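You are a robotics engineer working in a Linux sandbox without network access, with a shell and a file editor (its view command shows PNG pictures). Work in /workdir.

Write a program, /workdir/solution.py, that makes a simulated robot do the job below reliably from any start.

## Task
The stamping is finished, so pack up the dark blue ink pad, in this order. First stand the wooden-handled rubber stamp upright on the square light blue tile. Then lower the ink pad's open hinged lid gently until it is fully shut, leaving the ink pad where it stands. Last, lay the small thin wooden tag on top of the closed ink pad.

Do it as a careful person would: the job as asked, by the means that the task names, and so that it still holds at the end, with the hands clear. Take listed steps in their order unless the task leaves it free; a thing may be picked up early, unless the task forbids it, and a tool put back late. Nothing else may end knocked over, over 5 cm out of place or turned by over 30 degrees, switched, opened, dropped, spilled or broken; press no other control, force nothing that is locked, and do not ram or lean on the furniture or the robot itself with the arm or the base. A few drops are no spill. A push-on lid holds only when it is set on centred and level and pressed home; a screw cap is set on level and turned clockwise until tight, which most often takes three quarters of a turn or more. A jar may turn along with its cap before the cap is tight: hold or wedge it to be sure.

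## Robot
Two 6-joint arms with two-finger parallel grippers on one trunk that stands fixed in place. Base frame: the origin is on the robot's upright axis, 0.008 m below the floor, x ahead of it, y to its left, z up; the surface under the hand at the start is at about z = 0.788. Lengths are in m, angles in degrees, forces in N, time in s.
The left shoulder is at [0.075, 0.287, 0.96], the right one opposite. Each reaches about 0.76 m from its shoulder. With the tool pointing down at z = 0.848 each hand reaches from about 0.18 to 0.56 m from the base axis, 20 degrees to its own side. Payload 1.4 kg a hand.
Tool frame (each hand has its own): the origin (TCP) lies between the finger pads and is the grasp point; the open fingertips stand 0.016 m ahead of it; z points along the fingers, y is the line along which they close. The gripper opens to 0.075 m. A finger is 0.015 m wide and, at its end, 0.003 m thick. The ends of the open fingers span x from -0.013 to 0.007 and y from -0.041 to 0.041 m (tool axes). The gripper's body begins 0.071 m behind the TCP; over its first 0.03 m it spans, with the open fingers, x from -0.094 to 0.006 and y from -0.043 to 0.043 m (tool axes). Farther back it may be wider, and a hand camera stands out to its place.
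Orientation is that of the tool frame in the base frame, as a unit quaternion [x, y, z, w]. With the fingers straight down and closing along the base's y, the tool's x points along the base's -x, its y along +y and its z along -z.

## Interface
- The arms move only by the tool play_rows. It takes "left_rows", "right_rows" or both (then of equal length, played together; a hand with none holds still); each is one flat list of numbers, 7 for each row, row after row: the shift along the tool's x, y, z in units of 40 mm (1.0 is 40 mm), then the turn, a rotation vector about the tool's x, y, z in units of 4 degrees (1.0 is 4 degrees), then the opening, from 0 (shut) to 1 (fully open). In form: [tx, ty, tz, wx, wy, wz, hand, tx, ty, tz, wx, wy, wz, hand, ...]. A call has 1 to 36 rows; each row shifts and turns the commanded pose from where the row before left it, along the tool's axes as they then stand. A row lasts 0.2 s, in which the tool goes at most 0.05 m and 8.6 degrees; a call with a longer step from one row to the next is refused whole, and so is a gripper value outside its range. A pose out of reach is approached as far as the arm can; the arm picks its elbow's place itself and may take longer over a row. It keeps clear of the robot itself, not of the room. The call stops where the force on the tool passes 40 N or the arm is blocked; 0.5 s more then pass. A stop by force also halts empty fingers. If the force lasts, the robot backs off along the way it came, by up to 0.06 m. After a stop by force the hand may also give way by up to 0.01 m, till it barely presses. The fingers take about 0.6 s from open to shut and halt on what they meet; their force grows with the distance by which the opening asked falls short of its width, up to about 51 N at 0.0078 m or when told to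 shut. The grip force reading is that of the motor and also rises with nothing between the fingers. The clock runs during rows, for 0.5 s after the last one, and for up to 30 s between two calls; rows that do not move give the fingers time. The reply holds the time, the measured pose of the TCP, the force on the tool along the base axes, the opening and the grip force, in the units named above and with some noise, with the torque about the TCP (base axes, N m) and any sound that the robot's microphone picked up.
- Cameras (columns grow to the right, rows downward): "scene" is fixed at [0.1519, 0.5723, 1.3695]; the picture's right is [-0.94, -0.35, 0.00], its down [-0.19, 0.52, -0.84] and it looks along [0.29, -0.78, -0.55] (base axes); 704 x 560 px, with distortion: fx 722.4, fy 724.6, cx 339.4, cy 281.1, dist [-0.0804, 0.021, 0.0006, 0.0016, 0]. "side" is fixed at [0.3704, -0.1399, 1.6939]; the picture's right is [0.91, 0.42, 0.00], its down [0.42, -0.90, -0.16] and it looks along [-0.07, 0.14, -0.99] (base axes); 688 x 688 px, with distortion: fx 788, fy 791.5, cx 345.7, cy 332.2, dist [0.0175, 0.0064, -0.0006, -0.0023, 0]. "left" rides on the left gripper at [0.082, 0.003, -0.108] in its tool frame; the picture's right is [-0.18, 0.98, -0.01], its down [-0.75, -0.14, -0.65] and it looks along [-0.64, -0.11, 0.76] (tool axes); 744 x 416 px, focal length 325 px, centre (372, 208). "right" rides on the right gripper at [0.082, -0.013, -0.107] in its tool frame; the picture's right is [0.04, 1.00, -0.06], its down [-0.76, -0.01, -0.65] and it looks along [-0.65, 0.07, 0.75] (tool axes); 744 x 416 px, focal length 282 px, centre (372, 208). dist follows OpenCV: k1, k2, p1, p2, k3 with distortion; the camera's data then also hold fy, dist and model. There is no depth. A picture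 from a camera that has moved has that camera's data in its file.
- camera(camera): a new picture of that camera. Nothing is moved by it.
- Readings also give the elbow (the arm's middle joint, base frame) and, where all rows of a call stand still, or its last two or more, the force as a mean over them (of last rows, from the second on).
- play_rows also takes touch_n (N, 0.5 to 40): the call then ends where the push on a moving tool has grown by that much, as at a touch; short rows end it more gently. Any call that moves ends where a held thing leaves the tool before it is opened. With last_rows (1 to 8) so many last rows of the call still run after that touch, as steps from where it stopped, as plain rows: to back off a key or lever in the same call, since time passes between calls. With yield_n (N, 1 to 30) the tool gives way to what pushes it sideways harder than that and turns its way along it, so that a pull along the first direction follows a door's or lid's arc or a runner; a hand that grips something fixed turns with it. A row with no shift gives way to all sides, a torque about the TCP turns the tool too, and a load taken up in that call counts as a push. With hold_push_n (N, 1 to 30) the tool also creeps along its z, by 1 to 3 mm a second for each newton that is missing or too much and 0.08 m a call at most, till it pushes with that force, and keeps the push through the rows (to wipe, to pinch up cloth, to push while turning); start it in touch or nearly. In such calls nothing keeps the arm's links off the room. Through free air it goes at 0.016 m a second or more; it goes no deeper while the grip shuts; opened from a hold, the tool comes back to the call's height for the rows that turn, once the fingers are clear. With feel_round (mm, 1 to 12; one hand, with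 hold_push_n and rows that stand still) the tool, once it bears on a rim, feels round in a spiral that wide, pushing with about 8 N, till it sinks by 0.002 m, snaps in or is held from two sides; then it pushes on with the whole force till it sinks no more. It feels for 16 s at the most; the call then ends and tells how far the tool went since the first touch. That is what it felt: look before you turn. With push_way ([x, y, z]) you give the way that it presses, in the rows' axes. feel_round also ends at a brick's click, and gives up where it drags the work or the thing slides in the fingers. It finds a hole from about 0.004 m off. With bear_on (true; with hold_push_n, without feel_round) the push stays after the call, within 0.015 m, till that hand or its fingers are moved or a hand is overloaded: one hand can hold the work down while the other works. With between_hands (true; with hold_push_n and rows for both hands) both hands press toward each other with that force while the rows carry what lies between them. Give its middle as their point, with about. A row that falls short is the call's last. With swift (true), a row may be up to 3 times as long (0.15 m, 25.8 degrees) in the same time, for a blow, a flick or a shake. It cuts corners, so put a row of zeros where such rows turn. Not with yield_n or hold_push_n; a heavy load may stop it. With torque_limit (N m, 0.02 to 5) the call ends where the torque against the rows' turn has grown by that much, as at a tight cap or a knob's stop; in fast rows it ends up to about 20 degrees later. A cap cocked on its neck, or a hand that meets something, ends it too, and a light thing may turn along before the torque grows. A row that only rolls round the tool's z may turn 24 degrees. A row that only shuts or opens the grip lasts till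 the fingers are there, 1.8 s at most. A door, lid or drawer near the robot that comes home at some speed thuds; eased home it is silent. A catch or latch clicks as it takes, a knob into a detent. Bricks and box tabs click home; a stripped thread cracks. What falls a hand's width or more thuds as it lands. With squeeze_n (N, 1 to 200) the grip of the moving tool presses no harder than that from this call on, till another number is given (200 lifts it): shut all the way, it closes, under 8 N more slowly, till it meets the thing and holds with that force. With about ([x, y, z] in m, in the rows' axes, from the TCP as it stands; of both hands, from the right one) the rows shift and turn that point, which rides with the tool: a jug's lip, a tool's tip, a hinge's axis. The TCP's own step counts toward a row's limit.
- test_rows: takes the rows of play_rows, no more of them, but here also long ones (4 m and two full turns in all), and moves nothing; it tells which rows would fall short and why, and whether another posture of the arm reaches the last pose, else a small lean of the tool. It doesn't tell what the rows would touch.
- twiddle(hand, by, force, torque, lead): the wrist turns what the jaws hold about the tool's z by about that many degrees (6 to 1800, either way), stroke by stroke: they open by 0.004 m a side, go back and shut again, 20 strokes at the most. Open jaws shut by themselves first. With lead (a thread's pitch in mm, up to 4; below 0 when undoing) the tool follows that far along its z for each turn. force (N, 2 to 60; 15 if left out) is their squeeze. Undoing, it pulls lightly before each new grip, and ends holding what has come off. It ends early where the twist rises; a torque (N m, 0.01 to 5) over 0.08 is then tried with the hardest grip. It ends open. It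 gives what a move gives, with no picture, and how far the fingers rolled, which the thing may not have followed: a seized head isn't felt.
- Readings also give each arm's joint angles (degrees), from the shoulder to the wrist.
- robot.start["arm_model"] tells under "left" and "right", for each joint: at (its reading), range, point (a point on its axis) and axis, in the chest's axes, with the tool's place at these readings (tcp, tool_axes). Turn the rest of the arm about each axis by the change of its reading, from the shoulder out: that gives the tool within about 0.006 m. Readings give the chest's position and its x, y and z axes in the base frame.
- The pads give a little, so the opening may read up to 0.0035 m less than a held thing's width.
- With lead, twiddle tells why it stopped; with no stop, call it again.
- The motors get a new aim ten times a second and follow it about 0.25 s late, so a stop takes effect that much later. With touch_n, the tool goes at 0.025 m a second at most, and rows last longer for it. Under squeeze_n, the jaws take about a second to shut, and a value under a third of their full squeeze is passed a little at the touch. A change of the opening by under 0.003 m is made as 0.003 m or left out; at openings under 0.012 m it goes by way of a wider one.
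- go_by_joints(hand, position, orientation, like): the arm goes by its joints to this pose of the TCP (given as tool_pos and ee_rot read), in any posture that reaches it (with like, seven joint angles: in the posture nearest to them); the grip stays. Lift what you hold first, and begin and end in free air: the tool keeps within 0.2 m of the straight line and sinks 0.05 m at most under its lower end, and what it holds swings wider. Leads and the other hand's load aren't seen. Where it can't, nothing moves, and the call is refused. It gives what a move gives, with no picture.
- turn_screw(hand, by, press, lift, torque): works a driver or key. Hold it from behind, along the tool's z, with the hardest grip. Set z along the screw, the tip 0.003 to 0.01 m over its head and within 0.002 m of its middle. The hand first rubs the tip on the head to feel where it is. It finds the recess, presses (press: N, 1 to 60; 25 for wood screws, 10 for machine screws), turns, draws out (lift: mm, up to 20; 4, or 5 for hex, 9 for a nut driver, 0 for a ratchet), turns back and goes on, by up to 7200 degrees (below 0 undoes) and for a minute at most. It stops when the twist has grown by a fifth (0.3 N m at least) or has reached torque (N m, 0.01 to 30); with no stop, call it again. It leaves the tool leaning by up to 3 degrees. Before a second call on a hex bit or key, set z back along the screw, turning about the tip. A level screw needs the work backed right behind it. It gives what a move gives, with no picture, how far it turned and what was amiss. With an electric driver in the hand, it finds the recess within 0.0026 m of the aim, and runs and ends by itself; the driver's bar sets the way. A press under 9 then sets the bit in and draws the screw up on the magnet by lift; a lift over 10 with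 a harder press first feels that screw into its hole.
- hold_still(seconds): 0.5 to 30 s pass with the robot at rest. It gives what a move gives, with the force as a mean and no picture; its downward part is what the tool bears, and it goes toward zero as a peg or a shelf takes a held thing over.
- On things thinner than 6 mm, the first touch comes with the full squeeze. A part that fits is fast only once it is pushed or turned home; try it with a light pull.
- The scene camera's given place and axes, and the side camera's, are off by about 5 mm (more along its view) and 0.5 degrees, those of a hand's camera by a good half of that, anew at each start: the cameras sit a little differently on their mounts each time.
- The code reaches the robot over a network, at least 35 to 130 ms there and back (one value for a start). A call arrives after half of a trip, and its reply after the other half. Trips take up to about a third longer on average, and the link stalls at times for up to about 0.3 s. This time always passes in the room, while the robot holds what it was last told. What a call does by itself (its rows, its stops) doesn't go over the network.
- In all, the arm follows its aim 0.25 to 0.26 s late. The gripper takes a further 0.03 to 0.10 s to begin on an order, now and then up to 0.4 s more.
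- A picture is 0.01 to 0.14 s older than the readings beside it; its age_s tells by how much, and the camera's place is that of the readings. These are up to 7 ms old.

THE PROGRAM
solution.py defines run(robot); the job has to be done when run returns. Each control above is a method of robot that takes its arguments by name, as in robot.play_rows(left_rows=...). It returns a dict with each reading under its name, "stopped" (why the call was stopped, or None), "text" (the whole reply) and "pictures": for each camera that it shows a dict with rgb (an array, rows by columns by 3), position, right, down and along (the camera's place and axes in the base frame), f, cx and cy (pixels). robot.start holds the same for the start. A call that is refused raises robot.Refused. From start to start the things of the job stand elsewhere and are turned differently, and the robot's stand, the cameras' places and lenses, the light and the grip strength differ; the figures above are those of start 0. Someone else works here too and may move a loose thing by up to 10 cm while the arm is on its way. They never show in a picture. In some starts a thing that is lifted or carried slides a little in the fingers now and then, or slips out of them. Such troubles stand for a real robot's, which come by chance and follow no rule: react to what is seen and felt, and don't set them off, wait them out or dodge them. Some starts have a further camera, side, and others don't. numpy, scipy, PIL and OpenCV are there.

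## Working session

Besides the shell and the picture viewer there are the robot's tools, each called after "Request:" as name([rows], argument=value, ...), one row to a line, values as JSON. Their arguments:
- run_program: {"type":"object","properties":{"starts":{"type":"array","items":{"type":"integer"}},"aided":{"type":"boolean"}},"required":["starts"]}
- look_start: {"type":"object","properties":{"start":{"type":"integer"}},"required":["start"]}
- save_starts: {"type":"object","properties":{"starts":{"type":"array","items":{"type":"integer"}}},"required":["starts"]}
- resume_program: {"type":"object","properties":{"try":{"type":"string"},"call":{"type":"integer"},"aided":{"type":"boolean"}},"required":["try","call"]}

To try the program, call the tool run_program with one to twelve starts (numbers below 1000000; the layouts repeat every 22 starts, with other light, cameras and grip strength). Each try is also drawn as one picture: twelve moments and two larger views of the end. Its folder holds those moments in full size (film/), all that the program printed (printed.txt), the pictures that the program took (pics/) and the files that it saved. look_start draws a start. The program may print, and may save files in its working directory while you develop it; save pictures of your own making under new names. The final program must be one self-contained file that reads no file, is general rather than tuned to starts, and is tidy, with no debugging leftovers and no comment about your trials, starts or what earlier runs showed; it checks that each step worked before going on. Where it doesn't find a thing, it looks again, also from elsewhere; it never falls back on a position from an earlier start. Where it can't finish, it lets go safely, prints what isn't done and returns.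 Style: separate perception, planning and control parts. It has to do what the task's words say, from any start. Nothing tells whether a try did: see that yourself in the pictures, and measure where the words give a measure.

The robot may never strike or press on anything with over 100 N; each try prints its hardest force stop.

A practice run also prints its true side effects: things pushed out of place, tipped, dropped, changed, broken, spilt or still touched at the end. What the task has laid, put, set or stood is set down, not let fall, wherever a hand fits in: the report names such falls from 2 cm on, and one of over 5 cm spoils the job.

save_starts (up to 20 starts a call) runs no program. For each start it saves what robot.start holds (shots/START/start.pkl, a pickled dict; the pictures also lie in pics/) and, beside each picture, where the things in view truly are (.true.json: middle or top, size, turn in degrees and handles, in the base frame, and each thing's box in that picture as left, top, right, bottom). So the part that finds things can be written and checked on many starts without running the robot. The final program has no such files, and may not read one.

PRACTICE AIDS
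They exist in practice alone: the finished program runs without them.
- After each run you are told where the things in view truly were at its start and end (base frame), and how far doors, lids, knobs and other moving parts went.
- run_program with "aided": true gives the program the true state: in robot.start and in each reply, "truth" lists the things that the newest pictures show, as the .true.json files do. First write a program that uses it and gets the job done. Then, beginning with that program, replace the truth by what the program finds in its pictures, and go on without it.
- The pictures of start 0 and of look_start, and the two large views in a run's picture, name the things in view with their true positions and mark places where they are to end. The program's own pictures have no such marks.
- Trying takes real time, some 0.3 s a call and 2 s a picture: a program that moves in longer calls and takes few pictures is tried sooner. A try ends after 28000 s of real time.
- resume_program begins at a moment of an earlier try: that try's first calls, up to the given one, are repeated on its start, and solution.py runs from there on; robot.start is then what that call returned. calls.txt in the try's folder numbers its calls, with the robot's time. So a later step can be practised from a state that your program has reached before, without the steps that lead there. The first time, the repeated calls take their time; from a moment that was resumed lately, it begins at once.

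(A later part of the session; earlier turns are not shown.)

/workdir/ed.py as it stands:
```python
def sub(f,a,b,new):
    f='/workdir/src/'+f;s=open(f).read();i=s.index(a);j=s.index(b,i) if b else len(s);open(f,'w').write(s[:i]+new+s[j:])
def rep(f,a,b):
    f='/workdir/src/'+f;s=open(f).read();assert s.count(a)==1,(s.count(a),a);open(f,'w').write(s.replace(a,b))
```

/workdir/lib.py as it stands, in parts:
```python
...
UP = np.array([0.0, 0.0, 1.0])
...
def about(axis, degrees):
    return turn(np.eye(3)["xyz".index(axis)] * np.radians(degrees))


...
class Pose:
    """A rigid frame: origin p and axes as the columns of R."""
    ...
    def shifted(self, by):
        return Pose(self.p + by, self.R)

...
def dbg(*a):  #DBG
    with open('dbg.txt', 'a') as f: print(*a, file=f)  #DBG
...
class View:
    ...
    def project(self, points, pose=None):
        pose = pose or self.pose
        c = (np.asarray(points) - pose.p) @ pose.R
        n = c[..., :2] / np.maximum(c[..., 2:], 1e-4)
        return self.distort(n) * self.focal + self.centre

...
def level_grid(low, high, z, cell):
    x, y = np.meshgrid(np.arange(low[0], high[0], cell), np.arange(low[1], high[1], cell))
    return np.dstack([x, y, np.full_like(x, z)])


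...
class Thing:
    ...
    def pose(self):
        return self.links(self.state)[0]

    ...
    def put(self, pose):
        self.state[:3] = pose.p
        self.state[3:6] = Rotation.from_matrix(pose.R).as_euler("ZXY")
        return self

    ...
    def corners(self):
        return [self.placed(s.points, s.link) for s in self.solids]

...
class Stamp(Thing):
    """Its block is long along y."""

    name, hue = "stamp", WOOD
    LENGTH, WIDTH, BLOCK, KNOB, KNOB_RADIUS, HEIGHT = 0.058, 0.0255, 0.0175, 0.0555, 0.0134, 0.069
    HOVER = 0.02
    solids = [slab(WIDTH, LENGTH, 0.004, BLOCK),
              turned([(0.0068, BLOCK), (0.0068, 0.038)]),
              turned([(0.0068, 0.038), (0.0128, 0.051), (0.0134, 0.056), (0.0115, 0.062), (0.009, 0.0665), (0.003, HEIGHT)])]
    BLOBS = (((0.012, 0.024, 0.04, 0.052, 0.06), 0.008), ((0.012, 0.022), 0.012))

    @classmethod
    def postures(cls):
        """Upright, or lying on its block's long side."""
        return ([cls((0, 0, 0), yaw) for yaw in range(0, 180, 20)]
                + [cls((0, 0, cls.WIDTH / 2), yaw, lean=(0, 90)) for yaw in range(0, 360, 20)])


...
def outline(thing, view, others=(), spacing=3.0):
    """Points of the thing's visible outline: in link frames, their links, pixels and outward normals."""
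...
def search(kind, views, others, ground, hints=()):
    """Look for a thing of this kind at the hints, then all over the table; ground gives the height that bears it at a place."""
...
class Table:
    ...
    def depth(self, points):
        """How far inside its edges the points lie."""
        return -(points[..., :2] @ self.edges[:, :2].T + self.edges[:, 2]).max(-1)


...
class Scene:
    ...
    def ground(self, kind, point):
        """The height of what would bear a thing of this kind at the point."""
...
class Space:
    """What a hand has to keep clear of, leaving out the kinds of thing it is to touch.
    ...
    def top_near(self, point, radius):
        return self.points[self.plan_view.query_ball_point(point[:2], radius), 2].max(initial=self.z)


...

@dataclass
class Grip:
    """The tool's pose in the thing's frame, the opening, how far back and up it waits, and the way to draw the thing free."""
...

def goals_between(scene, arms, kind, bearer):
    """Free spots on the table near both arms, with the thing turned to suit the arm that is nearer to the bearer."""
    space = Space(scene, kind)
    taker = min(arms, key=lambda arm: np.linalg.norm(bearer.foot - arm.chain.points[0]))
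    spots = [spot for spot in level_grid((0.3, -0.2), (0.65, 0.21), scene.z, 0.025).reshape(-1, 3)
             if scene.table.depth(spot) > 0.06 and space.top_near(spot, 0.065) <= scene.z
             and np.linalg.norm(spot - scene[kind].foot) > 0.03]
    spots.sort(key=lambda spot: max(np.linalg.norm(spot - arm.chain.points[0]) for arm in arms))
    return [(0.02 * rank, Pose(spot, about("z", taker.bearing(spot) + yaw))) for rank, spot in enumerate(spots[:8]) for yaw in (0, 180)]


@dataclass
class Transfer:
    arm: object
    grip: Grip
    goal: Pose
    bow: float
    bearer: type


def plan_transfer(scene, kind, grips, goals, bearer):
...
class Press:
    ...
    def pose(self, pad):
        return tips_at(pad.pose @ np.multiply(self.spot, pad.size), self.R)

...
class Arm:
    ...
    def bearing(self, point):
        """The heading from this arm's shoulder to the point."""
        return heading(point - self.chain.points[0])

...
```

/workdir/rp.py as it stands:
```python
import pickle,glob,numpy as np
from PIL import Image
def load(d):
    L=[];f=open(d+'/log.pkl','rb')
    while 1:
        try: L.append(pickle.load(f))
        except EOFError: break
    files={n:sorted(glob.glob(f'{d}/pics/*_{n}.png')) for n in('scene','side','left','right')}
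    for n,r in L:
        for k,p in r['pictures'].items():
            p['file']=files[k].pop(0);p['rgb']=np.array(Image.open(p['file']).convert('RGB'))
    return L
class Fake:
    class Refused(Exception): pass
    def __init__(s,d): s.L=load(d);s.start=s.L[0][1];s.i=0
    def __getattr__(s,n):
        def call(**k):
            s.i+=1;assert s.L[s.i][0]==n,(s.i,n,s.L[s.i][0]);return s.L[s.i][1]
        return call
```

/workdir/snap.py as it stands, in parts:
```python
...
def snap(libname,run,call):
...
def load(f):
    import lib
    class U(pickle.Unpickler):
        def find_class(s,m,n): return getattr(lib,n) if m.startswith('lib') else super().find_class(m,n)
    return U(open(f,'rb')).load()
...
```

```bash
cd /workdir && cat src/p8_job.py; cat e9.py
```

```text
# =============================================================================
# Control: the job
# =============================================================================


class Job:
    """Looks at the table, does the first step that is not done, and looks again."""

    TRIES = 8

    def __init__(self, robot):
        self.robot = robot
        self.arms = [Arm(robot, side) for side in HANDS]
        self.scene = Scene(robot, self.arms)
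        self.unseen = set(Scene.KINDS)
        self.latched = self.raised_before = False

    def run(self):
        tries = Counter()
        while True:
            seen = self.attempt(self.survey)
            undone = self.undone()
            if not undone or tries[undone[0][0]] == self.TRIES:
                break
            task, step = undone[0]
            tries[task] += 1
            if seen:
                self.attempt(step)
            self.attempt(self.withdraw)
        for task, _ in undone:
            print(f"Not done: {task}.")
        if not undone:
            print("The stamp stands on the tile, the ink pad is shut and the tag lies on it.")

    def attempt(self, step):
        dbg('====', step.__name__)  #DBG
        try:
            step()
        except (Setback, self.robot.Refused) as trouble:
            print(f"Setback: {trouble}")
            dbg('SETBACK', trouble)  #DBG
            return False
        return True

    def undone(self):
        shut = Pad not in self.unseen and self.latched and self.scene[Pad].lid < 6
        steps = (("stand the stamp on the tile", self.stand_stamp, self.rests_on(Stamp, Tile, 0.016)),
                 ("shut the ink pad", self.shut_lid, shut),
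                 ("lay the tag on the ink pad", self.lay_tag, self.rests_on(Tag, Pad, 0.026)))
        return [(task, step) for task, step, done in steps if not done]

    def rests_on(self, kind, bearer, tolerance):
        if self.unseen & {kind, bearer}:
            return False
        thing = self.scene[kind]
        return thing.lean < 10 and np.linalg.norm(thing.foot - seat_on(self.scene[bearer]).p) < tolerance

    def need(self, *kinds):
        for kind in self.unseen.intersection(kinds):
            raise Setback(f"the {kind.name} is not to be seen")

    # ----- looking and getting about

    def survey(self):
        """Find all things, from more and more places until none is missing; the first time from all places."""
        scene, views, self.unseen = self.scene, [], set(Scene.KINDS)
        for station in LOOKOUTS:
            travel({arm: lookout(arm, scene.z, station) for arm in self.arms}, gaps=[FULL_GAP])
            dbg_truth(self.arms[0].reply)  #DBG
            fixed = station in (LOOKOUTS[0], LOOKOUTS[-1])
            if scene.references:
                views += scene.look(self.arms, fixed)
            else:
                views += [scene.shoot(name) for name in (HANDS if views else (*scene.fixed, *HANDS))]
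                if station != LOOKOUTS[-1]:
                    continue
                scene.calibrate(views)
                views = scene.references
            self.unseen = {kind for kind in Scene.KINDS if not scene.find(kind, views)}
            if station == LOOKOUTS[-1]:
                scene.map_clutter(views)
            if not self.unseen:
                return

    def approach(self, waiting, gaps):
        """Bring hands down from above to where they wait; a hand without work stands aside."""
        z = self.scene.z
        self.scene.tried += waiting.values()
        idle = {arm: lookout(arm, z, PARKED) for arm in self.arms if arm not in waiting}
        if idle:
            travel(idle)
        for arm, gap in zip(waiting, gaps):
            arm.opening = gap / FULL_GAP
        travel({arm: overhead(pose, z) for arm, pose in waiting.items()})
        self.scene.look(waiting, fixed=False)
        travel({arm: pose.shifted(UP * 0.03) for arm, pose in waiting.items()})
        views = self.scene.look(waiting, fixed=False)
        line({arm: [pose] for arm, pose in waiting.items()}, step=0.01)
        return views + self.scene.look(waiting)

    def recheck(self, kind, views):
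        """The thing as the views show it, provided it has stayed in its place."""
        before = self.scene[kind]
        if not self.scene.refit(kind, views) or np.linalg.norm(self.scene[kind].foot - before.foot) > 0.008:
            raise Setback(f"the {kind.name} is no longer where it was")
        return self.scene[kind]

    def withdraw(self):
        """Draw low hands back and lift them clear, then bring each to its own side."""
        for arm in self.arms:
            arm.pressing, arm.push, arm.squeeze = None, np.zeros(3), 200.0
            if arm.pose.p[2] < self.scene.z + 0.12:
                with suppress(Setback):
                    arm.travel(backed(arm.pose, 0.025, 0.025))
                arm.travel(overhead(arm.pose, self.scene.z))
        for arm in self.arms:
            if arm.sign * arm.pose.p[1] < -0.08:
                arm.travel(lookout(arm, self.scene.z, LOOKOUTS[0]))

    # ----- the stamp and the tag

    def stand_stamp(self):
        self.transfer(Stamp, Tile, 2 * Stamp.KNOB_RADIUS, 0.0)

    def lay_tag(self):
        self.transfer(Tag, Pad, Tag.WIDTH, 0.004)

    def transfer(self, kind, bearer, width, bearing_down):
        """Move a thing onto its bearer or, where one grip cannot do that, to a spot from which it can."""
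        self.need(kind, bearer)
        scene = self.scene
        grips = feasible_grips(scene, self.arms, kind)
        plan = plan_transfer(scene, kind, grips, goals_on(scene[bearer]), bearer)
        plan = plan or plan_transfer(scene, kind, grips, goals_between(scene, self.arms, kind, scene[bearer]), None)
        if plan is None:
            raise Setback(f"no hand can take the {kind.name}")
        self.pick_up(kind, plan, width, bearing_down)
        try:
            self.carry(kind, plan, width)
        finally:
            self.set_down(kind, plan, width)

    def pick_up(self, kind, plan, width, bearing_down):
        arm, grip, scene = plan.arm, plan.grip, self.scene
        thing = self.recheck(kind, self.approach({arm: backed(scene[kind].pose @ grip.hold, *grip.standoff)}, [grip.gap]))
        tool = thing.pose @ grip.hold
        near = backed(tool, *np.multiply(grip.standoff, 0.25))
        arm.line(near, step=0.008)
        arm.settle(near)
        thing = self.recheck(kind, scene.look([arm]))
        tool = thing.pose @ grip.hold
        arm.line(tool, tool.shifted(-UP * bearing_down), step=0.003, contact=bearing_down > 0)
        if not bearing_down:
            arm.settle(tool)
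        dbg_truth(arm.reply)  #DBG
        arm.grip(width + 0.004, rows=2)
        arm.grip(0.0, squeeze=15.0)
        dbg_truth(arm.reply)  #DBG
        grip.hold = thing.pose.inv() @ arm.pose if not bearing_down else grip.hold

    def holds(self, arm, width):
        return abs(arm.gap - width + 0.001) < 0.006

    def carry(self, kind, plan, width):
        """Bring the held thing to just above its goal, following the bearer if that is moved."""
        arm, grip, scene = plan.arm, plan.grip, self.scene
        tool = scene[kind].pose @ grip.hold
        if self.holds(arm, width):
            arm.line(tool.shifted(grip.away * 0.2 + UP * 0.005), tool.shifted(grip.away + UP * 0.014), step=0.004)
        for _ in range(5):
            if not self.holds(arm, width):
                raise Setback(f"the {kind.name} is not in the hand")
            way, _ = carry_way(Space(scene, kind), scene[kind], arm.pose @ grip.hold.inv(), plan.goal, plan.bow)
            arm.follow([pose @ grip.hold for pose in way])
            dbg_truth(arm.reply)  #DBG
            views = scene.look(self.arms)
            grip.hold = scene.refit_held(kind, views, arm.pose, grip.hold)
            if plan.bearer is None:
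                return
            if not scene.find(plan.bearer, views):
                raise Setback(f"the {plan.bearer.name} is no longer to be seen")
            seat = seat_on(scene[plan.bearer]).p
            if np.linalg.norm(seat - plan.goal.p) < 0.008 and np.isfinite(strain(arm, [plan.goal @ grip.hold])):
                plan.goal = Pose(seat, plan.goal.R)
                return
            grip.away = np.zeros(3)
            anew = plan_transfer(scene, kind, [(0.0, arm, grip)], goals_on(scene[plan.bearer]), plan.bearer)
            if anew is None:
                break
            plan.goal, plan.bow = anew.goal, anew.bow
        raise Setback(f"the {kind.name} cannot be brought onto the {plan.bearer.name} in this grip")

    def set_down(self, kind, plan, width):
        """Lower what the hand holds onto its goal, or else onto what lies beneath it, and let go."""
        arm, grip, scene = plan.arm, plan.grip, self.scene
        if not self.holds(arm, width):
            return
        here, goal = arm.pose @ grip.hold.inv(), plan.goal
        if np.linalg.norm((arm.pose.p - goal @ grip.hold.p)[:2]) > 0.025:
            goal = Pose((*here.p[:2], scene.ground(kind, here.p)), about("z", scene[kind].put(here).yaw))
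        try:
            arm.line((goal @ grip.hold).shifted(UP * 0.011), step=0.004)
            tool = goal @ scene.refit_held(kind, scene.look([arm]), arm.pose, grip.hold)
            arm.line(tool.shifted(UP * (0.001 if kind is Tag else -0.001)), step=0.002, contact=True)
            dbg_truth(arm.reply)  #DBG
            scene[kind].put(goal)
        finally:
            arm.grip(width + 0.016, rows=4)
        dbg_truth(arm.reply)  #DBG
        arm.line(backed(tool, *grip.standoff), step=0.006)

    # ----- the lid

    def shut_lid(self):
        self.need(Pad)
        self.latched = False
        lid = self.scene[Pad].lid
        if lid > 115:
            self.raise_lid()
        elif lid > 12:
            self.lower_lid()
        else:
            self.press_lid()

    def raise_lid(self):
        """Swing the flat lid up to where it stands by itself."""
        pad = self.scene[Pad]
        clasps, press = plan_raising(self.scene, self.arms, steadied=self.raised_before)
        hands = clasps + [press] * bool(press)
        pad = self.recheck(Pad, self.approach({hand.arm: hand.waiting(pad) for hand in hands}, [hand.gap for hand in hands]))
        beside = {c.arm: c.pose(pad, pad.lid, 0.006).shifted(UP * 0.004) for c in clasps}
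        line({arm: [pose] for arm, pose in beside.items()}, step=0.004)
        settle(beside)
        self.raised_before = True
        if press:
            press.arm.touch(press.pose(pad))
            bear({press.arm: -UP * STEADYING_PUSH})
        line({c.arm: [c.pose(pad, pad.lid, clear).shifted(-UP * 0.003) for clear in (0.006, 0.0)] for c in clasps}, step=0.003, contact=True)
        bear({c.arm: c.inward(pad) * (SINGLE_PUSH if press else PAIRED_PUSH) for c in clasps})
        dbg_truth(clasps[0].arm.reply)  #DBG
        if STOP: self.scene.shoot(clasps[0].arm.side)  #DBG
        trim = {c.arm: np.zeros(3) for c in clasps}
        for angles in np.linspace(pad.lid, UPRIGHT, 41)[1:].reshape(-1, 4):
            follow({c.arm: [c.pose(pad, lid).shifted(trim[c.arm]) for lid in angles] for c in clasps}, contact=True)
            for c in clasps:
                miss, inward = c.pose(pad, angles[-1]).p - c.arm.pose.p, c.inward(pad)
                trim[c.arm] = np.clip(trim[c.arm] + 0.6 * (miss - inward * (miss @ inward)), -0.01, 0.01)
                dbg('trim', angles[-1].round(), trim[c.arm] * 1e3, miss * 1e3)  #DBG
            dbg_truth(clasps[0].arm.reply)  #DBG
            if STOP and angles[-1] > 125: self.scene.shoot(clasps[0].arm.side)  #DBG
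        bear({c.arm: np.zeros(3) for c in clasps})
        dbg_truth(clasps[0].arm.reply)  #DBG
        line({c.arm: [c.pose(pad, UPRIGHT, 0.012).shifted(trim[c.arm] / 2)] for c in clasps}, step=0.003)
        if press:
            press.arm.lift_off(press.pose(pad))
        dbg_truth(hands[-1].arm.reply)  #DBG
        pad.lid = UPRIGHT
        if STOP: raise Stop  #DBG

    def lower_lid(self):
        """Tip the standing lid over and bear it down on a finger until it lies on its catch."""
        scene = self.scene
        pad, fork = scene[Pad], plan_fork(scene, self.arms)
        arm = fork.arm
        pad = self.recheck(Pad, self.approach({arm: fork.waiting(pad)}, [fork.place(pad, pad.lid)[1]]))
        arm.line(fork.place(pad, pad.lid)[0], step=0.008)
        dbg_truth(arm.reply)  #DBG
        stages = [pad.lid] + [lid for lid in (70, 58, 35, 20, 10, ON_CATCH) if lid < pad.lid]
        for first, last in zip(stages, stages[1:]):
            if last in (70, 35):
                scene.look([arm], fixed=False)
            elif last == 10:
                pad.lid = first
                scene.refit(Pad, scene.look([arm]))
                pad = scene[Pad]
            poses, gaps = zip(*[fork.place(pad, lid) for lid in np.linspace(first, last, 9)[1:]])
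            arm.follow(poses, gaps, contact=True)
            dbg(last); dbg_truth(arm.reply)  #DBG
        back = -pad.pose.R[:, 0]
        arm.line(poses[-1].shifted(back * 0.006), step=0.001)
        dbg_truth(arm.reply)  #DBG
        arm.line(poses[-1].shifted(back * 0.02 + UP * 0.008), step=0.004)
        pad.lid = ON_CATCH

    def press_lid(self):
        """Press the lid home, harder by small steps until its catch takes."""
        scene = self.scene
        press = plan_press(scene, self.arms)
        arm = press.arm
        pad = self.recheck(Pad, self.approach({arm: press.waiting(scene[Pad])}, [press.gap]))
        arm.touch(press.pose(pad))
        with suppress(Setback):
            for force in (2, 4, 6, 8, 11, 14, 17, 21, 25, 29, 33):
                if arm.clicked or (pad.lid < 2 and force > 8):
                    break
                bear({arm: -UP * force})
                dbg(force); dbg_truth(arm.reply)  #DBG
        clicked = arm.clicked
        arm.lift_off(press.pose(pad))
        dbg_truth(arm.reply)  #DBG
        pad.lid = 0.0 if clicked else pad.lid
        self.latched = clicked or self.recheck(Pad, scene.look([arm])).lid < 1.5


def run(robot):
    robot = Recorder(robot, DROP)  #DBG
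    if STOP:  #DBG
        try: return Job(robot).run()  #DBG
        except Stop: return  #DBG
    Job(robot).run()
    for _ in range(WAIT): dbg_truth(robot.hold_still(seconds=10))  #DBG
MODE = {}
def run(robot):
    """perturbation: after the stamp stands on the tile, knock it over; then do the job"""
    robot = Recorder(robot, DROP)
    job = Job(robot); job.survey(); job.stand_stamp(); job.withdraw(); job.survey()
    sc = job.scene; st = sc[Stamp]
    k = int(abs(st.foot[0]) * 1e5) % 4
    arm = job.arms[int(st.foot[1] < 0)]
    d = st.pose.R[:, 0] * (1 if st.foot[0] < 0.42 or k % 2 else -1) * np.sign(st.pose.R[0, 0])
    R = aimed(arm.bearing(st.foot), 30)
    a = tips_at(st.foot + UP * 0.05 - d * 0.04, R)
    job.approach({arm: a}, [0.0]); arm.line(a.shifted(d * (0.065 + 0.0 * k)), step=0.005)
    job.withdraw(); dbg('KNOCKED', NCALL[0])
    def stop(): raise Stop
    job.shut_lid = stop
    try: job.run()
    except Stop: pass
```

```bash
cd /workdir && cp -r src src_bak2 && python3 - <<'E'
from ed import *
rep('p2_shapes.py','''    HOVER = 0.02
''','''    HOVER = 0.02
    LEAST_SUPPORT = 0.6
''')
sub('p5_plan.py','def goals_between','@dataclass\nclass Transfer','''def goals_between(scene, arms, kind, bearer):
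    """Free spots on the table near both arms, with the thing turned to suit the arm that is nearer to the bearer.

    A lying stamp may also be laid anew with its knob toward that arm, which can then stand it up.
    """
    space = Space(scene, kind)
    taker = min(arms, key=lambda arm: np.linalg.norm(bearer.foot - arm.chain.points[0]))
    spots = [spot for spot in level_grid((0.3, -0.3), (0.65, 0.31), scene.z, 0.025).reshape(-1, 3)
             if scene.table.depth(spot) > 0.06 and space.top_near(spot, 0.065) <= scene.z
             and np.linalg.norm(spot - scene[kind].foot) > 0.03]
    spots.sort(key=lambda spot: max(np.linalg.norm(spot - arm.chain.points[0]) for arm in arms))
    goals = [(0.02 * rank, Pose(spot, about("z", taker.bearing(spot) + yaw))) for rank, spot in enumerate(spots[:8]) for yaw in (0, 180)]
    if scene[kind].lean > 45:
        lying = Pose((Stamp.HEIGHT / 2, 0, Stamp.WIDTH / 2), about("z", 180) @ about("y", 90))
        spots.sort(key=lambda spot: np.linalg.norm(spot - scene[kind].foot))
        goals += [(1 + abs(yaw) / 60, Pose(spot, about("z", taker.bearing(spot) + yaw)) @ lying) for spot in spots[:24:3] for yaw in range(-90, 91, 30)]
    return goals


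''')
rep('p8_job.py','''            goal = Pose((*here.p[:2], scene.ground(kind, here.p)), about("z", scene[kind].put(here).yaw))
''','''            lowest = np.vstack([here.p, *scene[kind].put(here).corners()])[:, 2].min()
            goal = here.shifted(UP * (scene.ground(kind, here.p) - lowest))
''')
E
python3 build.py e9.py && cp lib.py lib35.py && python3 -c "import solution"; cat s2.py; cat snap.py
```

```text
import sys,re,glob
# condensed log: s2.py run [level] [step filter]
d=sorted(glob.glob('/workdir/runs/*'+sys.argv[1]))[-1];lev=int(sys.argv[2]) if sys.argv[2:] else 0;flt=sys.argv[3] if sys.argv[3:] else ''
last={};on=not flt;out=[]
for l in open(d+'/dbg.txt'):
    l=re.sub(r'\s+',' ',l.replace('array','').replace('np.float64','')).strip().replace('[ ','[').replace(', ',' ').replace('([','[').replace('])',']').replace("'",'')
    if l.startswith('===='):
        on=flt in l
        if on and 'withdraw' not in l: out.append('\n'+l)
    elif not on: continue
    elif l.startswith('TRUE'):
        ch=[p.strip() for p in l[4:].split('|') if p.strip() and last.get(p.split()[0])!=p.strip()]
        for p in ch: last[p.split()[0]]=p
        if ch and lev>0: out.append('{'+re.sub(r'lid \[.*?\]','lid',' '.join(ch)).replace('[0.','[.').replace(' 0.',' .')+'}')
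    elif l.startswith('t '):
        if lev>1: out.append('\n'+re.sub(r' lag \[.*?\]','',l))
        elif re.search('heard|short|stop',l): out.append('<'+l.split()[2]+' '+l.split('gap')[1]+'>')
    elif l.startswith('miss'):
        if lev>1: out.append(l[:l.index(']')+1])
    elif l.startswith('look'):
        if lev>1: out.append(l)
        elif 'False' in l: out.append('NOREG')
        elif lev>0 and max(abs(float(x)) for x in l[l.index('[')+1:-1].split()[:3])>2.5: out.append('look['+' '.join(l[l.index('[')+1:-1].split()[:3])+']')
    elif lev>0 or re.match('SETB|transfer|fork|clasps|press|refit.*None|search.*None',l): out.append(l)
print(d.split('/')[-1],' '.join(out))
import sys,glob,pickle,importlib; sys.path.insert(0,'/workdir')
import rp
# snap.py libname run call out : replay until `call`, keep scene state and the views of the refits on the way
def snap(libname,run,call):
    lib=importlib.import_module(libname); lib.dbg=lambda *a:None
    d=sorted(glob.glob('/workdir/runs/*'+run))[-1]; fake=rp.Fake(d); job=0
    if not any(n=="camera" and "side" in r["pictures"] for n,r in fake.L): fake.start["pictures"].pop("side",None)
    job=lib.Job(fake)
    class Halt(Exception): pass
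    orig=lib.Scene.refit; got={}
    def refit(s,kind,views,*a,**k):
        if fake.i>=call: 
            job.robot=job.scene.robot=None
            for a in job.arms: a.robot=None
            pickle.dump((job,views),f:=open(sys.argv[4],'wb')); f.close(); import os; os._exit(0)
        return orig(s,kind,views,*a,**k)
    lib.Scene.refit=refit
    try: job.run()
    except Halt: pass
    lib.Scene.refit=orig
    job.robot=job.scene.robot=None
    for a in job.arms: a.robot=None
    return job,got['views']
def load(f):
    import lib
    class U(pickle.Unpickler):
        def find_class(s,m,n): return getattr(lib,n) if m.startswith('lib') else super().find_class(m,n)
    return U(open(f,'rb')).load()
if __name__=='__main__':
    snap(sys.argv[1],sys.argv[2],int(sys.argv[3]))
```

Request:
run_program(starts=[1,6], aided=true)

```text
start 1: the program ran to its end; ended at 203 s after 126 calls; force stops 0; side effects: none; picture: runs/035_start1/film.png
truly, at the start (base frame, m): rubber stamp middle [0.54, -0.109, 0.829], turned -97.0 degrees; drip tile middle [0.356, -0.157, 0.784], turned 34.0 degrees; ink pad lid middle [0.556, -0.111, 0.825], turned to 90.7 degrees (shut 0.0, open 180.0); wooden tag middle [0.41, 0.026, 0.782], turned -63.0 degrees; ink pad middle [0.514, -0.106, 0.788], turned -97.0 degrees; button middle [0.513, -0.353, 0.783], turned 94.0 degrees; button middle [0.595, -0.25, 0.783], turned -109.0 degrees; button middle [0.565, -0.347, 0.783], turned -56.0 degrees; crayon middle [0.511, -0.455, 0.785], turned -145.0 degrees; button middle [0.582, -0.39, 0.783], turned -30.0 degrees; button middle [0.567, -0.412, 0.783], turned 107.0 degrees; tall jute-wrapped can middle [0.661, 0.012, 0.836], turned -75.0 degrees
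truly, at the end (base frame, m): rubber stamp middle [0.354, -0.157, 0.821], turned -131.0 degrees; drip tile middle [0.356, -0.157, 0.784], turned 34.0 degrees; ink pad lid middle [0.557, -0.111, 0.825], turned to 91.9 degrees (shut 0.0, open 180.0); wooden tag middle [0.41, 0.026, 0.782], turned -63.0 degrees; ink pad middle [0.514, -0.106, 0.788], turned -97.0 degrees; button middle [0.513, -0.353, 0.783], turned 94.0 degrees; button middle [0.595, -0.25, 0.783], turned -109.0 degrees
truly, parts that move: ink pad lid turns from 0 (shut) to 180 (open) degrees: 90.7 at the start, 90.7 to 91.9 on the way, 91.9 at the end; glue gun trigger turns from 0 (shut) to 24 (open) degrees: -0 at the start, -0 to -0 on the way, -0 at the end

start 6: the program ran to its end; ended at 153 s after 93 calls; force stops 0; side effects: none; picture: runs/035_start6/film.png
truly, at the start (base frame, m): rubber stamp middle [0.672, -0.067, 0.831], turned -92.0 degrees; drip tile middle [0.574, -0.191, 0.785], turned -108.0 degrees; ink pad lid middle [0.687, -0.068, 0.827], turned to 90.7 degrees (shut 0.0, open 180.0); wooden tag middle [0.504, 0.102, 0.784], turned -53.0 degrees; ink pad middle [0.645, -0.067, 0.789], turned -92.0 degrees
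truly, at the end (base frame, m): rubber stamp middle [0.574, -0.19, 0.823], turned 176.0 degrees; drip tile middle [0.574, -0.191, 0.785], turned -108.0 degrees; ink pad lid middle [0.687, -0.068, 0.827], turned to 90.7 degrees (shut 0.0, open 180.0); wooden tag middle [0.504, 0.102, 0.784], turned -53.0 degrees; ink pad middle [0.645, -0.067, 0.789], turned -92.0 degrees
truly, parts that move: ink pad lid turns from 0 (shut) to 180 (open) degrees: 90.7 at the start, 90.7 to 90.7 on the way, 90.7 at the end; glue gun trigger turns from 0 (shut) to 24 (open) degrees: -0 at the start, -0 to -0 on the way, -0 at the end; loaded hot glue stick slides from 0 (shut) to 46 (open) mm: 0 at the start, 0 to 0 on the way, 0 at the end
```

```bash
cd /workdir && python3 s2.py 035_start1 1 | cut -c1-1500; python3 s2.py 035_start6 0 | cut -c1-800
```

```text
035_start1 {stamp [.54 -0.109 .829] (-97.0 0) tile [.356 -0.157 .784] (34.0 0) lid 90.7 tag [.41 .026 .782] (-63.0 0) pad [.514 -0.106 .788] (-97.0 0)} calibrated 0.78094137138012 [left right left right left right left right] search ink pad ([512.3 -103.2 780.9] [-6.8 0.  0.  90.9] s0.88 c0.76 size 0.998) search tile ([354.9 -153.8 780.9] [33.8 0.  0.  0. ] s0.80 c0.72 size 1.000) search stamp ([538.6 -106.5 794.6] [-6.5 0.  0.  0. ] s1.00 c0.72 size 0.997) search tag ([407.9 28.5 780.9] [117.4 0.  0.  0. ] s0.97 c0.91 size 0.999) transfer stamp 0.02 (right [-3.  0.  55.3] tilt 54 hd -7->-12 [354.9 -153.8 786.7] 0 room 91 37) look[-2.6 -1.9 -0.2] refit stamp ([0.3 0.1 0.  0.  0.  -0.1] s0.86 c0.79 lid 0.0) refit stamp ([-0.2 0.1 0.  0.  0.  0. ] s0.78 c0.69 lid 0.0) {lid 91.3} {stamp [.54 -0.109 .83] (-97.0 1) lid 91.9} {stamp [.358 -0.157 .837] (-101.0 1)} variants [0:0.78+0.67 0:0.77+0.67 0:0.78+0.67] refit stamp ([1.2 0.5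 -0.  -1.2 -3.1 0.4] s0.78 c0.67 lid 0.0) refit tile ([-1.  0.7 0.  0.  0.  0.1] s0.83 c0.48 lid 0.0) variants [0:0.78+0.75 0:0.73+0.75 0:0.75+0.75] refit stamp ([-0.1 0.2 -0.1 -0.  -2.3 -1. ] s0.78 c0.75 lid 0.0) {stamp [.358 -0.158 .823] (-101.0 9)} {stamp [.353 -0.157 .821] (-101.0 0)} variants [91:0.99+0.84 None 91:0.99+0.84 None] refit ink pad ([0.3 0.  0.  0.  0.  0. ] s0.99 c0.84 lid 91.1) refit tile ([0.9 0.1 0.  0.  0.  0.2] s0.84 c0.49 lid 0.0) refit stamp ([-2.2 -0.5 0.  0.  0.  0.8] s0.99 c0.71 lid 0.0) refit tag ([0.1 -0.2 0.  0.  0.  -0.1] s0
==== survey {stamp [.409 -0.167 .797] (-101.0 99)} variants [91:0.99+0.81 None 91:0.99+0.81 None] refit ink pad ([-0. 0. 0. 0. 0. -0.] s0.99 c0.81 lid 91.1) refit tile ([0.5 -1.  0.  0.  0.  -0.2] s0.66 c0.48 lid 0.0) refit stamp None search stamp ([370.9 -156.7 793.7] [-11.2 0.  90.  0. ] s0.66 c0.58 size 1.015) refit tag ([0.  -0.1 0.  0.  0.  0.3] s0.92 c0.88 lid 0.0) 
==== stand_stamp transfer stamp inf None transfer stamp 2.62 (right [-6.4 -0.  57.5] tilt 125 hd -11->-80 [494.2 -191.  793.7] 0 room 74 30) refit stamp ([2.  -1.3 0.  -0.  -0.  1. ] s0.61 c0.46 lid 0.0) refit stamp ([2.3 0.2 4.2 0.8 4.6 -0.7] s0.83 c0.56 lid 0.0) {stamp [.409 -0.168 .797] (-101.0 99)} {stamp [.503 -0.226 .818] (-170.0 94)} variants [0:0.88+0.27 0:0.88+0.27 0:0.88+0.27] refit stamp ([-0.2 -0.1 3.2 4.6 -0.6 2.2] s0.88 c0.27 lid 0.0) variants [0:0.86+0.22 0:0.86+0.22 None] refit stamp ([-0.1 0.2 -0.3 -0.3 -0.1 -0.1] s0.86 c0.22 lid 0.0) {stamp [.501 -0.228 .794] (-172.0 90)} 
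==== survey variants [91:0.99+0.81 None 91:0.99+0.81 None] refit ink pad ([-0. -0. 0. 0. 0. 0.] s0.99 c0.81 lid 91.2) refit tile ([-0.3 0.1 0.  0.  0.  -0.2] s0.81 c0.70 lid 0.0) refit stamp ([-0.1 0.9 0.  0.  -0.  -2.4] s0.84 c0.43 lid 0.0) refit tag ([-0.  0.1 0.  0.  0.  -0. ] s0.92 c0.88 lid 0.0) 
==== stand_stamp transfer stamp 0.27 (right [-5.4 0.  55.5] tilt 65 hd -83->-41 [355.1 -154.  786.7] 0 room 44 31) refit stamp ([0.2 -0.5 0.  -0.  0.  0.2] s0.87 c0.63 lid 0.0) refit stamp ([-0.1 0.  0.  0.  -0.  0.2] s0.77 c0.58 lid 0.0) {stamp [.501 -0.228 .794] (-171.0 89)} {stamp [.355 -0.158 .835] (-131.0 2)} variants [0:0.70+0.64 0:0.64+0.66 0:0.70+0.67] refit stamp ([-0.3 -0.5 -0.1 -3.7 -1.4 0.5] s0.70 c0.67 lid 0.0) refit tile ([-1.5 0.8 0.  0.  0.  0.1] s0.84 c0.44 lid 0.0) variants [0:0.81+0.69 0:0.80+0.68 0:0.78+0.69] refit stamp ([1.4 -0.4 -0.5 -3.7 -5.4 -0.4] s0.81 c0.69 lid 0.0) {stamp [.358 -0.161 .822] (-131.0 10)} {stamp [.354 -0.157 .821] (-131.0 0)} 
==== survey variants [91:0.99+0.82 None 91:0.99+0.82 None] refit ink pad ([0. 0. 0. 0. 0. -0.] s0.99 c0.82 lid 91.1) refit tile ([1.6 -0.6 0.  0.  0.  -0.1] s0.79 c0.59 lid 0.0) refit stamp ([-1.  0.1 0.  0.  0.  -0. ] s0.99 c0.73 lid 0.0) refit tag ([-0.  -0.  0.  0.  0.  -0.1] s0.92 c0.87 lid 0.0) 
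==== stop
035_start6 transfer stamp 0.01 (right [-3.  0.  55.4] tilt 54 hd -2->-3 [574.8 -182.1 789.2] 0 room 26 88) 
==== survey refit stamp None 
==== stand_stamp transfer stamp 1.28 (right [-5.2 0.3 55.1] tilt 52 hd 1->-96 [572.9 -186.7 789.2] 0 room 70 36) 
==== survey 
==== stop
```

```bash
cd /workdir && for d in $(ls -d runs/03[0-5]*); do python3 - $d <<'E'
import sys,re
d=sys.argv[1];out=[];on=False
for l in open(d+'/dbg.txt'):
    if l.startswith('====') and 'shut' in l: break
    if l.startswith('  TRUE'):
        m=re.search(r'stamp \[.*?\] \((.*?), (.*?)\)',l)
        if m: out.append('T'+m.group(2))
    if l.startswith('refit stamp'):
        n=re.findall(r'-?\d+\.?\d*',l)
        if n and (float(n[3]) or float(n[4])): out.append('(%s %s %s|%s,%s s%s)'%(n[0],n[1],n[2],n[3],n[4],n[6]))
print(d[5:],' '.join(out[4:]))
E
done
```

```text
030_start0 T0 T1 T1 (0.7 -1. 0.6|-0.2,-1.8 s0.74) T1 T0 T0
030_start1 T0 T1 T1 (1. -0.5 0.5|-0.9,-2. s0.81) T2 T0 T0
030_start10 T0 T0 T0 (0.3 1. 0.1|0.7,0.4 s0.98) T0 T0 T0
030_start2 T0 T0 T0 (1.5 1. -0.1|0.2,-2.4 s0.79) T2 T0 T0
030_start3 T0 T2 T0
030_start5 T0 T0 T3 (2.7 -2.6 -0.9|-2.1,-3.5 s0.80) T2 T0 T0
030_start6 T0 T3 T4 (4.1 3.3 3.1|3.2,-5.3 s0.71) T4 T0 T0
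030_start8 T0 T1 T1 (0.7 -0.4 0.9|-0.6,-0.6 s0.97) T1 T0 T0
032_start18 T0 T0 T0 (-0.6 0.8 -0.3|0.9,1.1 s0.99) T2 T0 T0
032_start20 T0 T0 T1 (1.3 0. 0.|0.4,-2.4 s0.79) T2 T0 T0
032_start25 T0 T0 T0 (1.5 0.3 -0.2|1.5,-0.9 s0.76) T4 T0 T0
032_start30 T0 T0 T1 (1.5 0. -0.3|0.4,-3.3 s0.98) T3 T0 T0
032_start33 T0 T1 T1 (-0.1 -0.5 0.7|0.2,0.4 s0.98) T1 T0 T0
032_start34 T0 T0 T0 (6.6 -17.1 -4.9|-0.8,-0.7 s0.74) T0 T0 T0 T0 T0 T0 T0 T0 T0 T0 T0 T0 T0 T0 T0 T0 T0 T0 T0 T0 T0 T0 T0 T0 T0 T0 T0 T0 T0 T0 T0 T0 T0 T0 T0 T0 T0 T0 T0 T0 T0 T0 T0 T0
032_start36 T0 T2 T2 (-0.6 0.1 0.2|0.2,1.6 s0.96) T0 T0 T0
032_start37 T0 T0 T1 T7 T0
032_start38 T0 T0 T0 (5.3 -0. -0.4|-0.2,-5.4 s0.72) T0 (-10.2 -4. -3.8|0.2,5.6 s0.79)
032_start39 T0 T2 T2 (-1.3 0.8 1.|0.8,0.5 s0.81) T2 T0 T0
033_start29 T0 T0 T1 (2.4 0.8 -2.|0.5,-2.7 s0.88) (0.8 -0.9 -0.8|-1.2,-4.9 s0.74) T7 T0 T0
033_start34 (0.3 -0.7 -0.6|-2.4,-0.8 s0.80) T0
033_start37 T0 T0 T1 (0.5 0.5 -0.5|1.6,-2.3 s0.77) (-0.1 -0.3 -0.1|0.6,-1. s0.74) T9 T0 T0
033_start38 T0 T0 T0 (1.2 -0.6 -0.8|-0.4,-5.6 s0.73) T10 T0 T0
034_start1 T0 T0 T1 (1.3 0.1 -0.8|-1.,-5.4 s0.79) (-0.6 0.3 -0.3|-0.1,-1.9 s0.90) T12 T0 T0 T98 T98 T98 T98 T98 T98 T98 T98 T98
034_start18 T0 T0 T0 (-0.7 -0.3 -0.|-0.5,0.4 s0.92) (0.2 -0.2 0.1|-0.2,0.5 s0.99) T2 T0 T0 T97 T97 T97 T2 (-0.7 -0. -0.4|0.2,1.6 s0.85) (1.3 -1.4 0.3|-0.5,-0.1 s0.93) T1 T0 T0
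034_start6 T0 T2 T3 (3.3 1.7 1.5|2.,-7.2 s0.89) (0. -0.2 -0.1|0.2,-1.3 s0.89) T10 T0 T0 T99 T99 T99 T99 T99 T99 T99 T99 T99 T99 T99 T99 T99 T99 T99
035_start1 T0 T1 T1 (1.2 0.5 -0.|-1.2,-3.1 s0.78) (-0.1 0.2 -0.1|-0.,-2.3 s0.78) T9 T0 T0 T99 (2.3 0.2 4.2|0.8,4.6 s0.83) T99 T99 T94 (-0.2 -0.1 3.2|4.6,-0.6 s0.88) (-0.1 0.2 -0.3|-0.3,-0.1 s0.86) T90 T90 T90 T90 T89 T2 (-0.3 -0.5 -0.1|-3.7,-1.4 s0.70) (1.4 -0.4 -0.5|-3.7,-5.4 s0.81) T10 T0 T0
035_start6 T0 T1 T1 (3.9 1.2 0.8|0.2,-6.5 s0.89) (-0.7 0.1 -0.1|0.5,-1.5 s0.85) T9 T0 T0 T98 T98 T98 T3 (0.2 -0.2 0.4|-1.5,-1.4 s0.97) (0.1 -0.4 0.1|0.2,-0.4 s1.00) T0 T0 T0Traceback (most recent call last):
  File "<stdin>", line 3, in <module>
FileNotFoundError: [Errno 2] No such file or directory: 'runs/031_start3/dbg.txt'
```

```bash
cd /workdir && ls -t sn | head; cat t15.py; grep -n "refit stamp\|^ t " runs/035_start6/dbg.txt | head -30 | cut -c1-100
```

```text
h38.pkl
h34.pkl
h37.pkl
t34.pkl
import snap,lib,sys
from lib import *
from PIL import Image
lib.dbg=lambda *a:None
def show(thing,views,others,half=70):
    ims=[]
    for v in views:
        l,k,px,n=outline(thing,v,others)
        if len(px)<6: continue
        scale=v.focal[0]/np.linalg.norm(thing.foot-v.pose.p)
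        off,clear=find_edges(v,px,n,np.clip(0.002*scale,2.5,40),lambda rgb:thing.hue*blueness(rgb),0.05)
        ok=clear&(abs(off)/max(1,0.0008*scale)<1.5);print(v.name,len(px),clear.mean().round(2),ok.mean().round(2))
        c=v.project(thing.middle);h=int(0.06*scale);z=150/h
        M=np.array([[z,0,150-z*c[0]],[0,z,150-z*c[1]]]);im=cv2.warpAffine(v.rgb,M,(300,300),flags=cv2.INTER_CUBIC)
        for p,a,b in zip(px,clear,ok): cv2.circle(im,tuple((M@np.r_[p,1]).round().astype(int).tolist()),2,(0,255,0) if b else (0,0,255) if a else (255,0,0),-1)
        ims.append(im)
    Image.fromarray(np.hstack(ims[:5])).save('v/a.png')
if __name__=='__main__':
    job,views=snap.load('sn/h38.pkl');sc=job.scene
    r=fit_outline(sc[Stamp],views,sc.others(Stamp),Stamp.HELD,job.arms[1].pose.p);print(r.foot*1e3,r.support)
    show(r,views,sc.others(Stamp))
1: t 1.6 #1 l 5 [ 258.2   99.2 1030.5] lag [-0.1  0.2  0.2 -0.2  0.4 -0.1] F [ 0.  -0.2  0.2] gap 74
2: t 1.6 #1 r 5 [ 261.5 -101.5 1029.5] lag [ 0.6  0.   0.2 -0.   0.4  0.5] F [-0.9 -0.1 -1.5] gap 74
6: t 3.8 #5 l 7 [ 348.5  150.7 1007.7] lag [-0.   0.3 -0.6  0.2 -0.1 -0.5] F [ 0.9 -0.8 -0.2] gap 74
7: t 3.8 #5 r 7 [ 352.6 -148.2 1007.9] lag [-0.1 -0.5  0.6  0.2 -0.   0. ] F [6.9 2.9 2.9] gap 74.9 
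11: t 6.0 #8 l 7 [ 460.6  111.8 1005.1] lag [ 0.2  0.3 -1.2  0.8  0.1  0.3] F [ 1.5 -0.7  1.3] gap 7
12: t 6.0 #8 r 7 [ 472.2 -106.4 1009.8] lag [ 0.3 -0.4  0.5  2.6  0.  -0.1] F [-6.5 -3.2 -4.9] gap 7
16: t 9.1 #11 l 12 [ 310.9  330.6 1008.3] lag [ 0.1  0.3 -0.2  0.5  0.  -0.1] F [-4.8  1.  -2.3] gap
17: t 9.1 #11 r 12 [ 308.3 -329.7 1009.9] lag [ 0.1  0.1  0.2 -0.4  0.1 -0.2] F [-1.   0.5  1.1] gap
27: t 19.9 #14 l 7 [ 259.4  428.7 1024.5] lag [-0.4  0.7 -0.4  0.3 -0.3 -0.3] F [-2.3 -1.6 -1.5] gap
29: t 24.1 #15 r 18 [627.4 -58.1 928.7] lag [ 0.1  0.   0.1 -0.6  0.1 -0.3] F [0.6 1.  0.8] gap 50.0
32: t 26.2 #17 r 4 [630.  -57.8 920. ] lag [ 0.2  0.   0.4 -0.2  0.1 -0. ] F [7.6 3.2 1.4] gap 50.0 
35: t 28.9 #19 r 7 [629.3 -57.4 887.1] lag [ 0.  -0.1  0.3 -0.1 -0.  -0.1] F [-0.1  0.4  0.2] gap 50
38:refit stamp (array([-0.1,  0.1,  0. ,  0. ,  0. , -0.3]), 's0.97 c0.70 lid 0.0')
39: t 31.8 #22 r 8 [658.8 -58.  860.5] lag [ 0.1 -0.  -0.   0.   0.2  0. ] F [-3.8 -2.4 -1.4] gap 50
42:refit stamp (array([ 0.1, -0.1,  0. ,  0. ,  0. ,  0.3]), 's0.77 c0.62 lid 0.0')
43: t 35.1 #25 r 10 [669.6 -57.8 853.4] lag [-0.  -0.1  0.3 -0.2 -0.2 -0.1] F [ 8.   4.6 -0.4] gap 5
46: t 36.4 #26 r 3 [669.  -58.1 851.6] lag [-0.  -0.2  0.2 -0.2 -0.2 -0.1] F [ 0.1 -0.5 -0.1] gap 31
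47: t 38.0 #27 r 2 [669.  -58.1 851.6] lag [-0.  -0.2  0.2 -0.2 -0.2 -0.1] F [-0.5 -0.2  0.1] gap 25
49: t 41.8 #28 r 16 [621.9 -57.7 858.9] lag [ 0.  -0.6  0.  -0.3  0.  -0.1] F [ 4.4  2.5 -0.4] gap 2
51: t 45.0 #29 r 13 [ 569.  -180.2  857.3] lag [-0.3 -0.3  0.  -0.4 -0.3 -0.2] F [-2.5 -0.4 -1.1] ga
57:refit stamp (array([ 3.9,  1.2,  0.8,  0.2, -6.5, -1.3]), 's0.89 c0.64 lid 0.0')
59: t 49.4 #33 r 7 [ 571.5 -182.2  852.3] lag [-0.2 -0.3 -0.1 -0.2 -0.3 -0.1] F [ 4.1  1.3 -0.8] gap
63:refit stamp (array([-0.7,  0.1, -0.1,  0.5, -1.5, -0. ]), 's0.85 c0.62 lid 0.0')
64: t 52.6 #36 r 8 [ 574.9 -183.7  843.1] lag [-0.3  1.  -0.6  0.3 -0.3 -0.4] F [-6.3 -0.4  0.5] gap
67: t 54.4 #37 r 5 [ 574.9 -183.9  841. ] lag [-0.2  0.7 -0.5  0.3 -0.  -0.2] F [-1.7 -0.7  0.7] gap
69: t 57.5 #38 r 13 [ 539.9 -180.9  884.3] lag [-0.1 -0.  -0.3  0.4 -0.3 -0.3] F [0.9 0.  0.5] gap 4
71: t 59.2 #39 r 5 [ 523.7 -179.6  924.6] lag [-0.  -0.6  0.1  0.4 -0.2 -0.4] F [-3.9 -1.2 -1.6] gap
73: t 60.6 #40 r 4 [ 522.6 -180.8  925.6] lag [ 0.1 -0.5 -0.3  0.  -0.1 -0.2] F [-1.5 -0.2  0.1] gap
75: t 64.2 #41 l 15 [ 260.2   99.9 1021.5] lag [-0.  -0.3 -0.2  0.1  0.1 -0.1] F [ 0.8 -0.1  0.3] ga
76: t 64.2 #41 r 15 [ 260.7  -99.  1025.1] lag [ 0.  -0.2  0.4 -0.1  0.1 -0. ] F [-3.3 -3.2 -2.6] ga
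```

```bash
cd /workdir && ls runs/035_start6/pics | sed -n 15,30p; cat > t16.py <<'E'
import snap,lib,sys
from lib import *
from PIL import Image
lib.dbg=lambda *a:None
ims=[]
for f in ('h38','h37'):
    job,views=snap.load('sn/%s.pkl'%f);sc=job.scene
    arm=min(job.arms,key=lambda a:a.gap)
    v=[v for v in views if v.name==arm.side][0]
    th=sc[Stamp];print(th.lean)
    scale=v.focal[0]/np.linalg.norm(th.foot-v.pose.p)
    c=v.project(th.middle);h=int(0.055*scale);z=350/h
    M=np.array([[z,0,350-z*c[0]],[0,z,350-z*c[1]]]);im=cv2.warpAffine(v.rgb,M,(700,700),flags=cv2.INTER_CUBIC)
    for p in outline(th,v)[2]: cv2.circle(im,tuple((M@np.r_[p,1]).round().astype(int).tolist()),2,(0,255,0),-1)
    ims.append(im)
Image.fromarray(np.hstack(ims)).save('v/a.png')
E
python3 t16.py
```

```text
006_left.json
006_left.png
007_right.json
007_right.png
009_left.json
009_left.png
010_right.json
010_right.png
013_left.json
013_left.png
014_right.json
014_right.png
018_right.json
018_right.png
021_right.json
021_right.png
0.3699778989378222
0.06685550791605176
```

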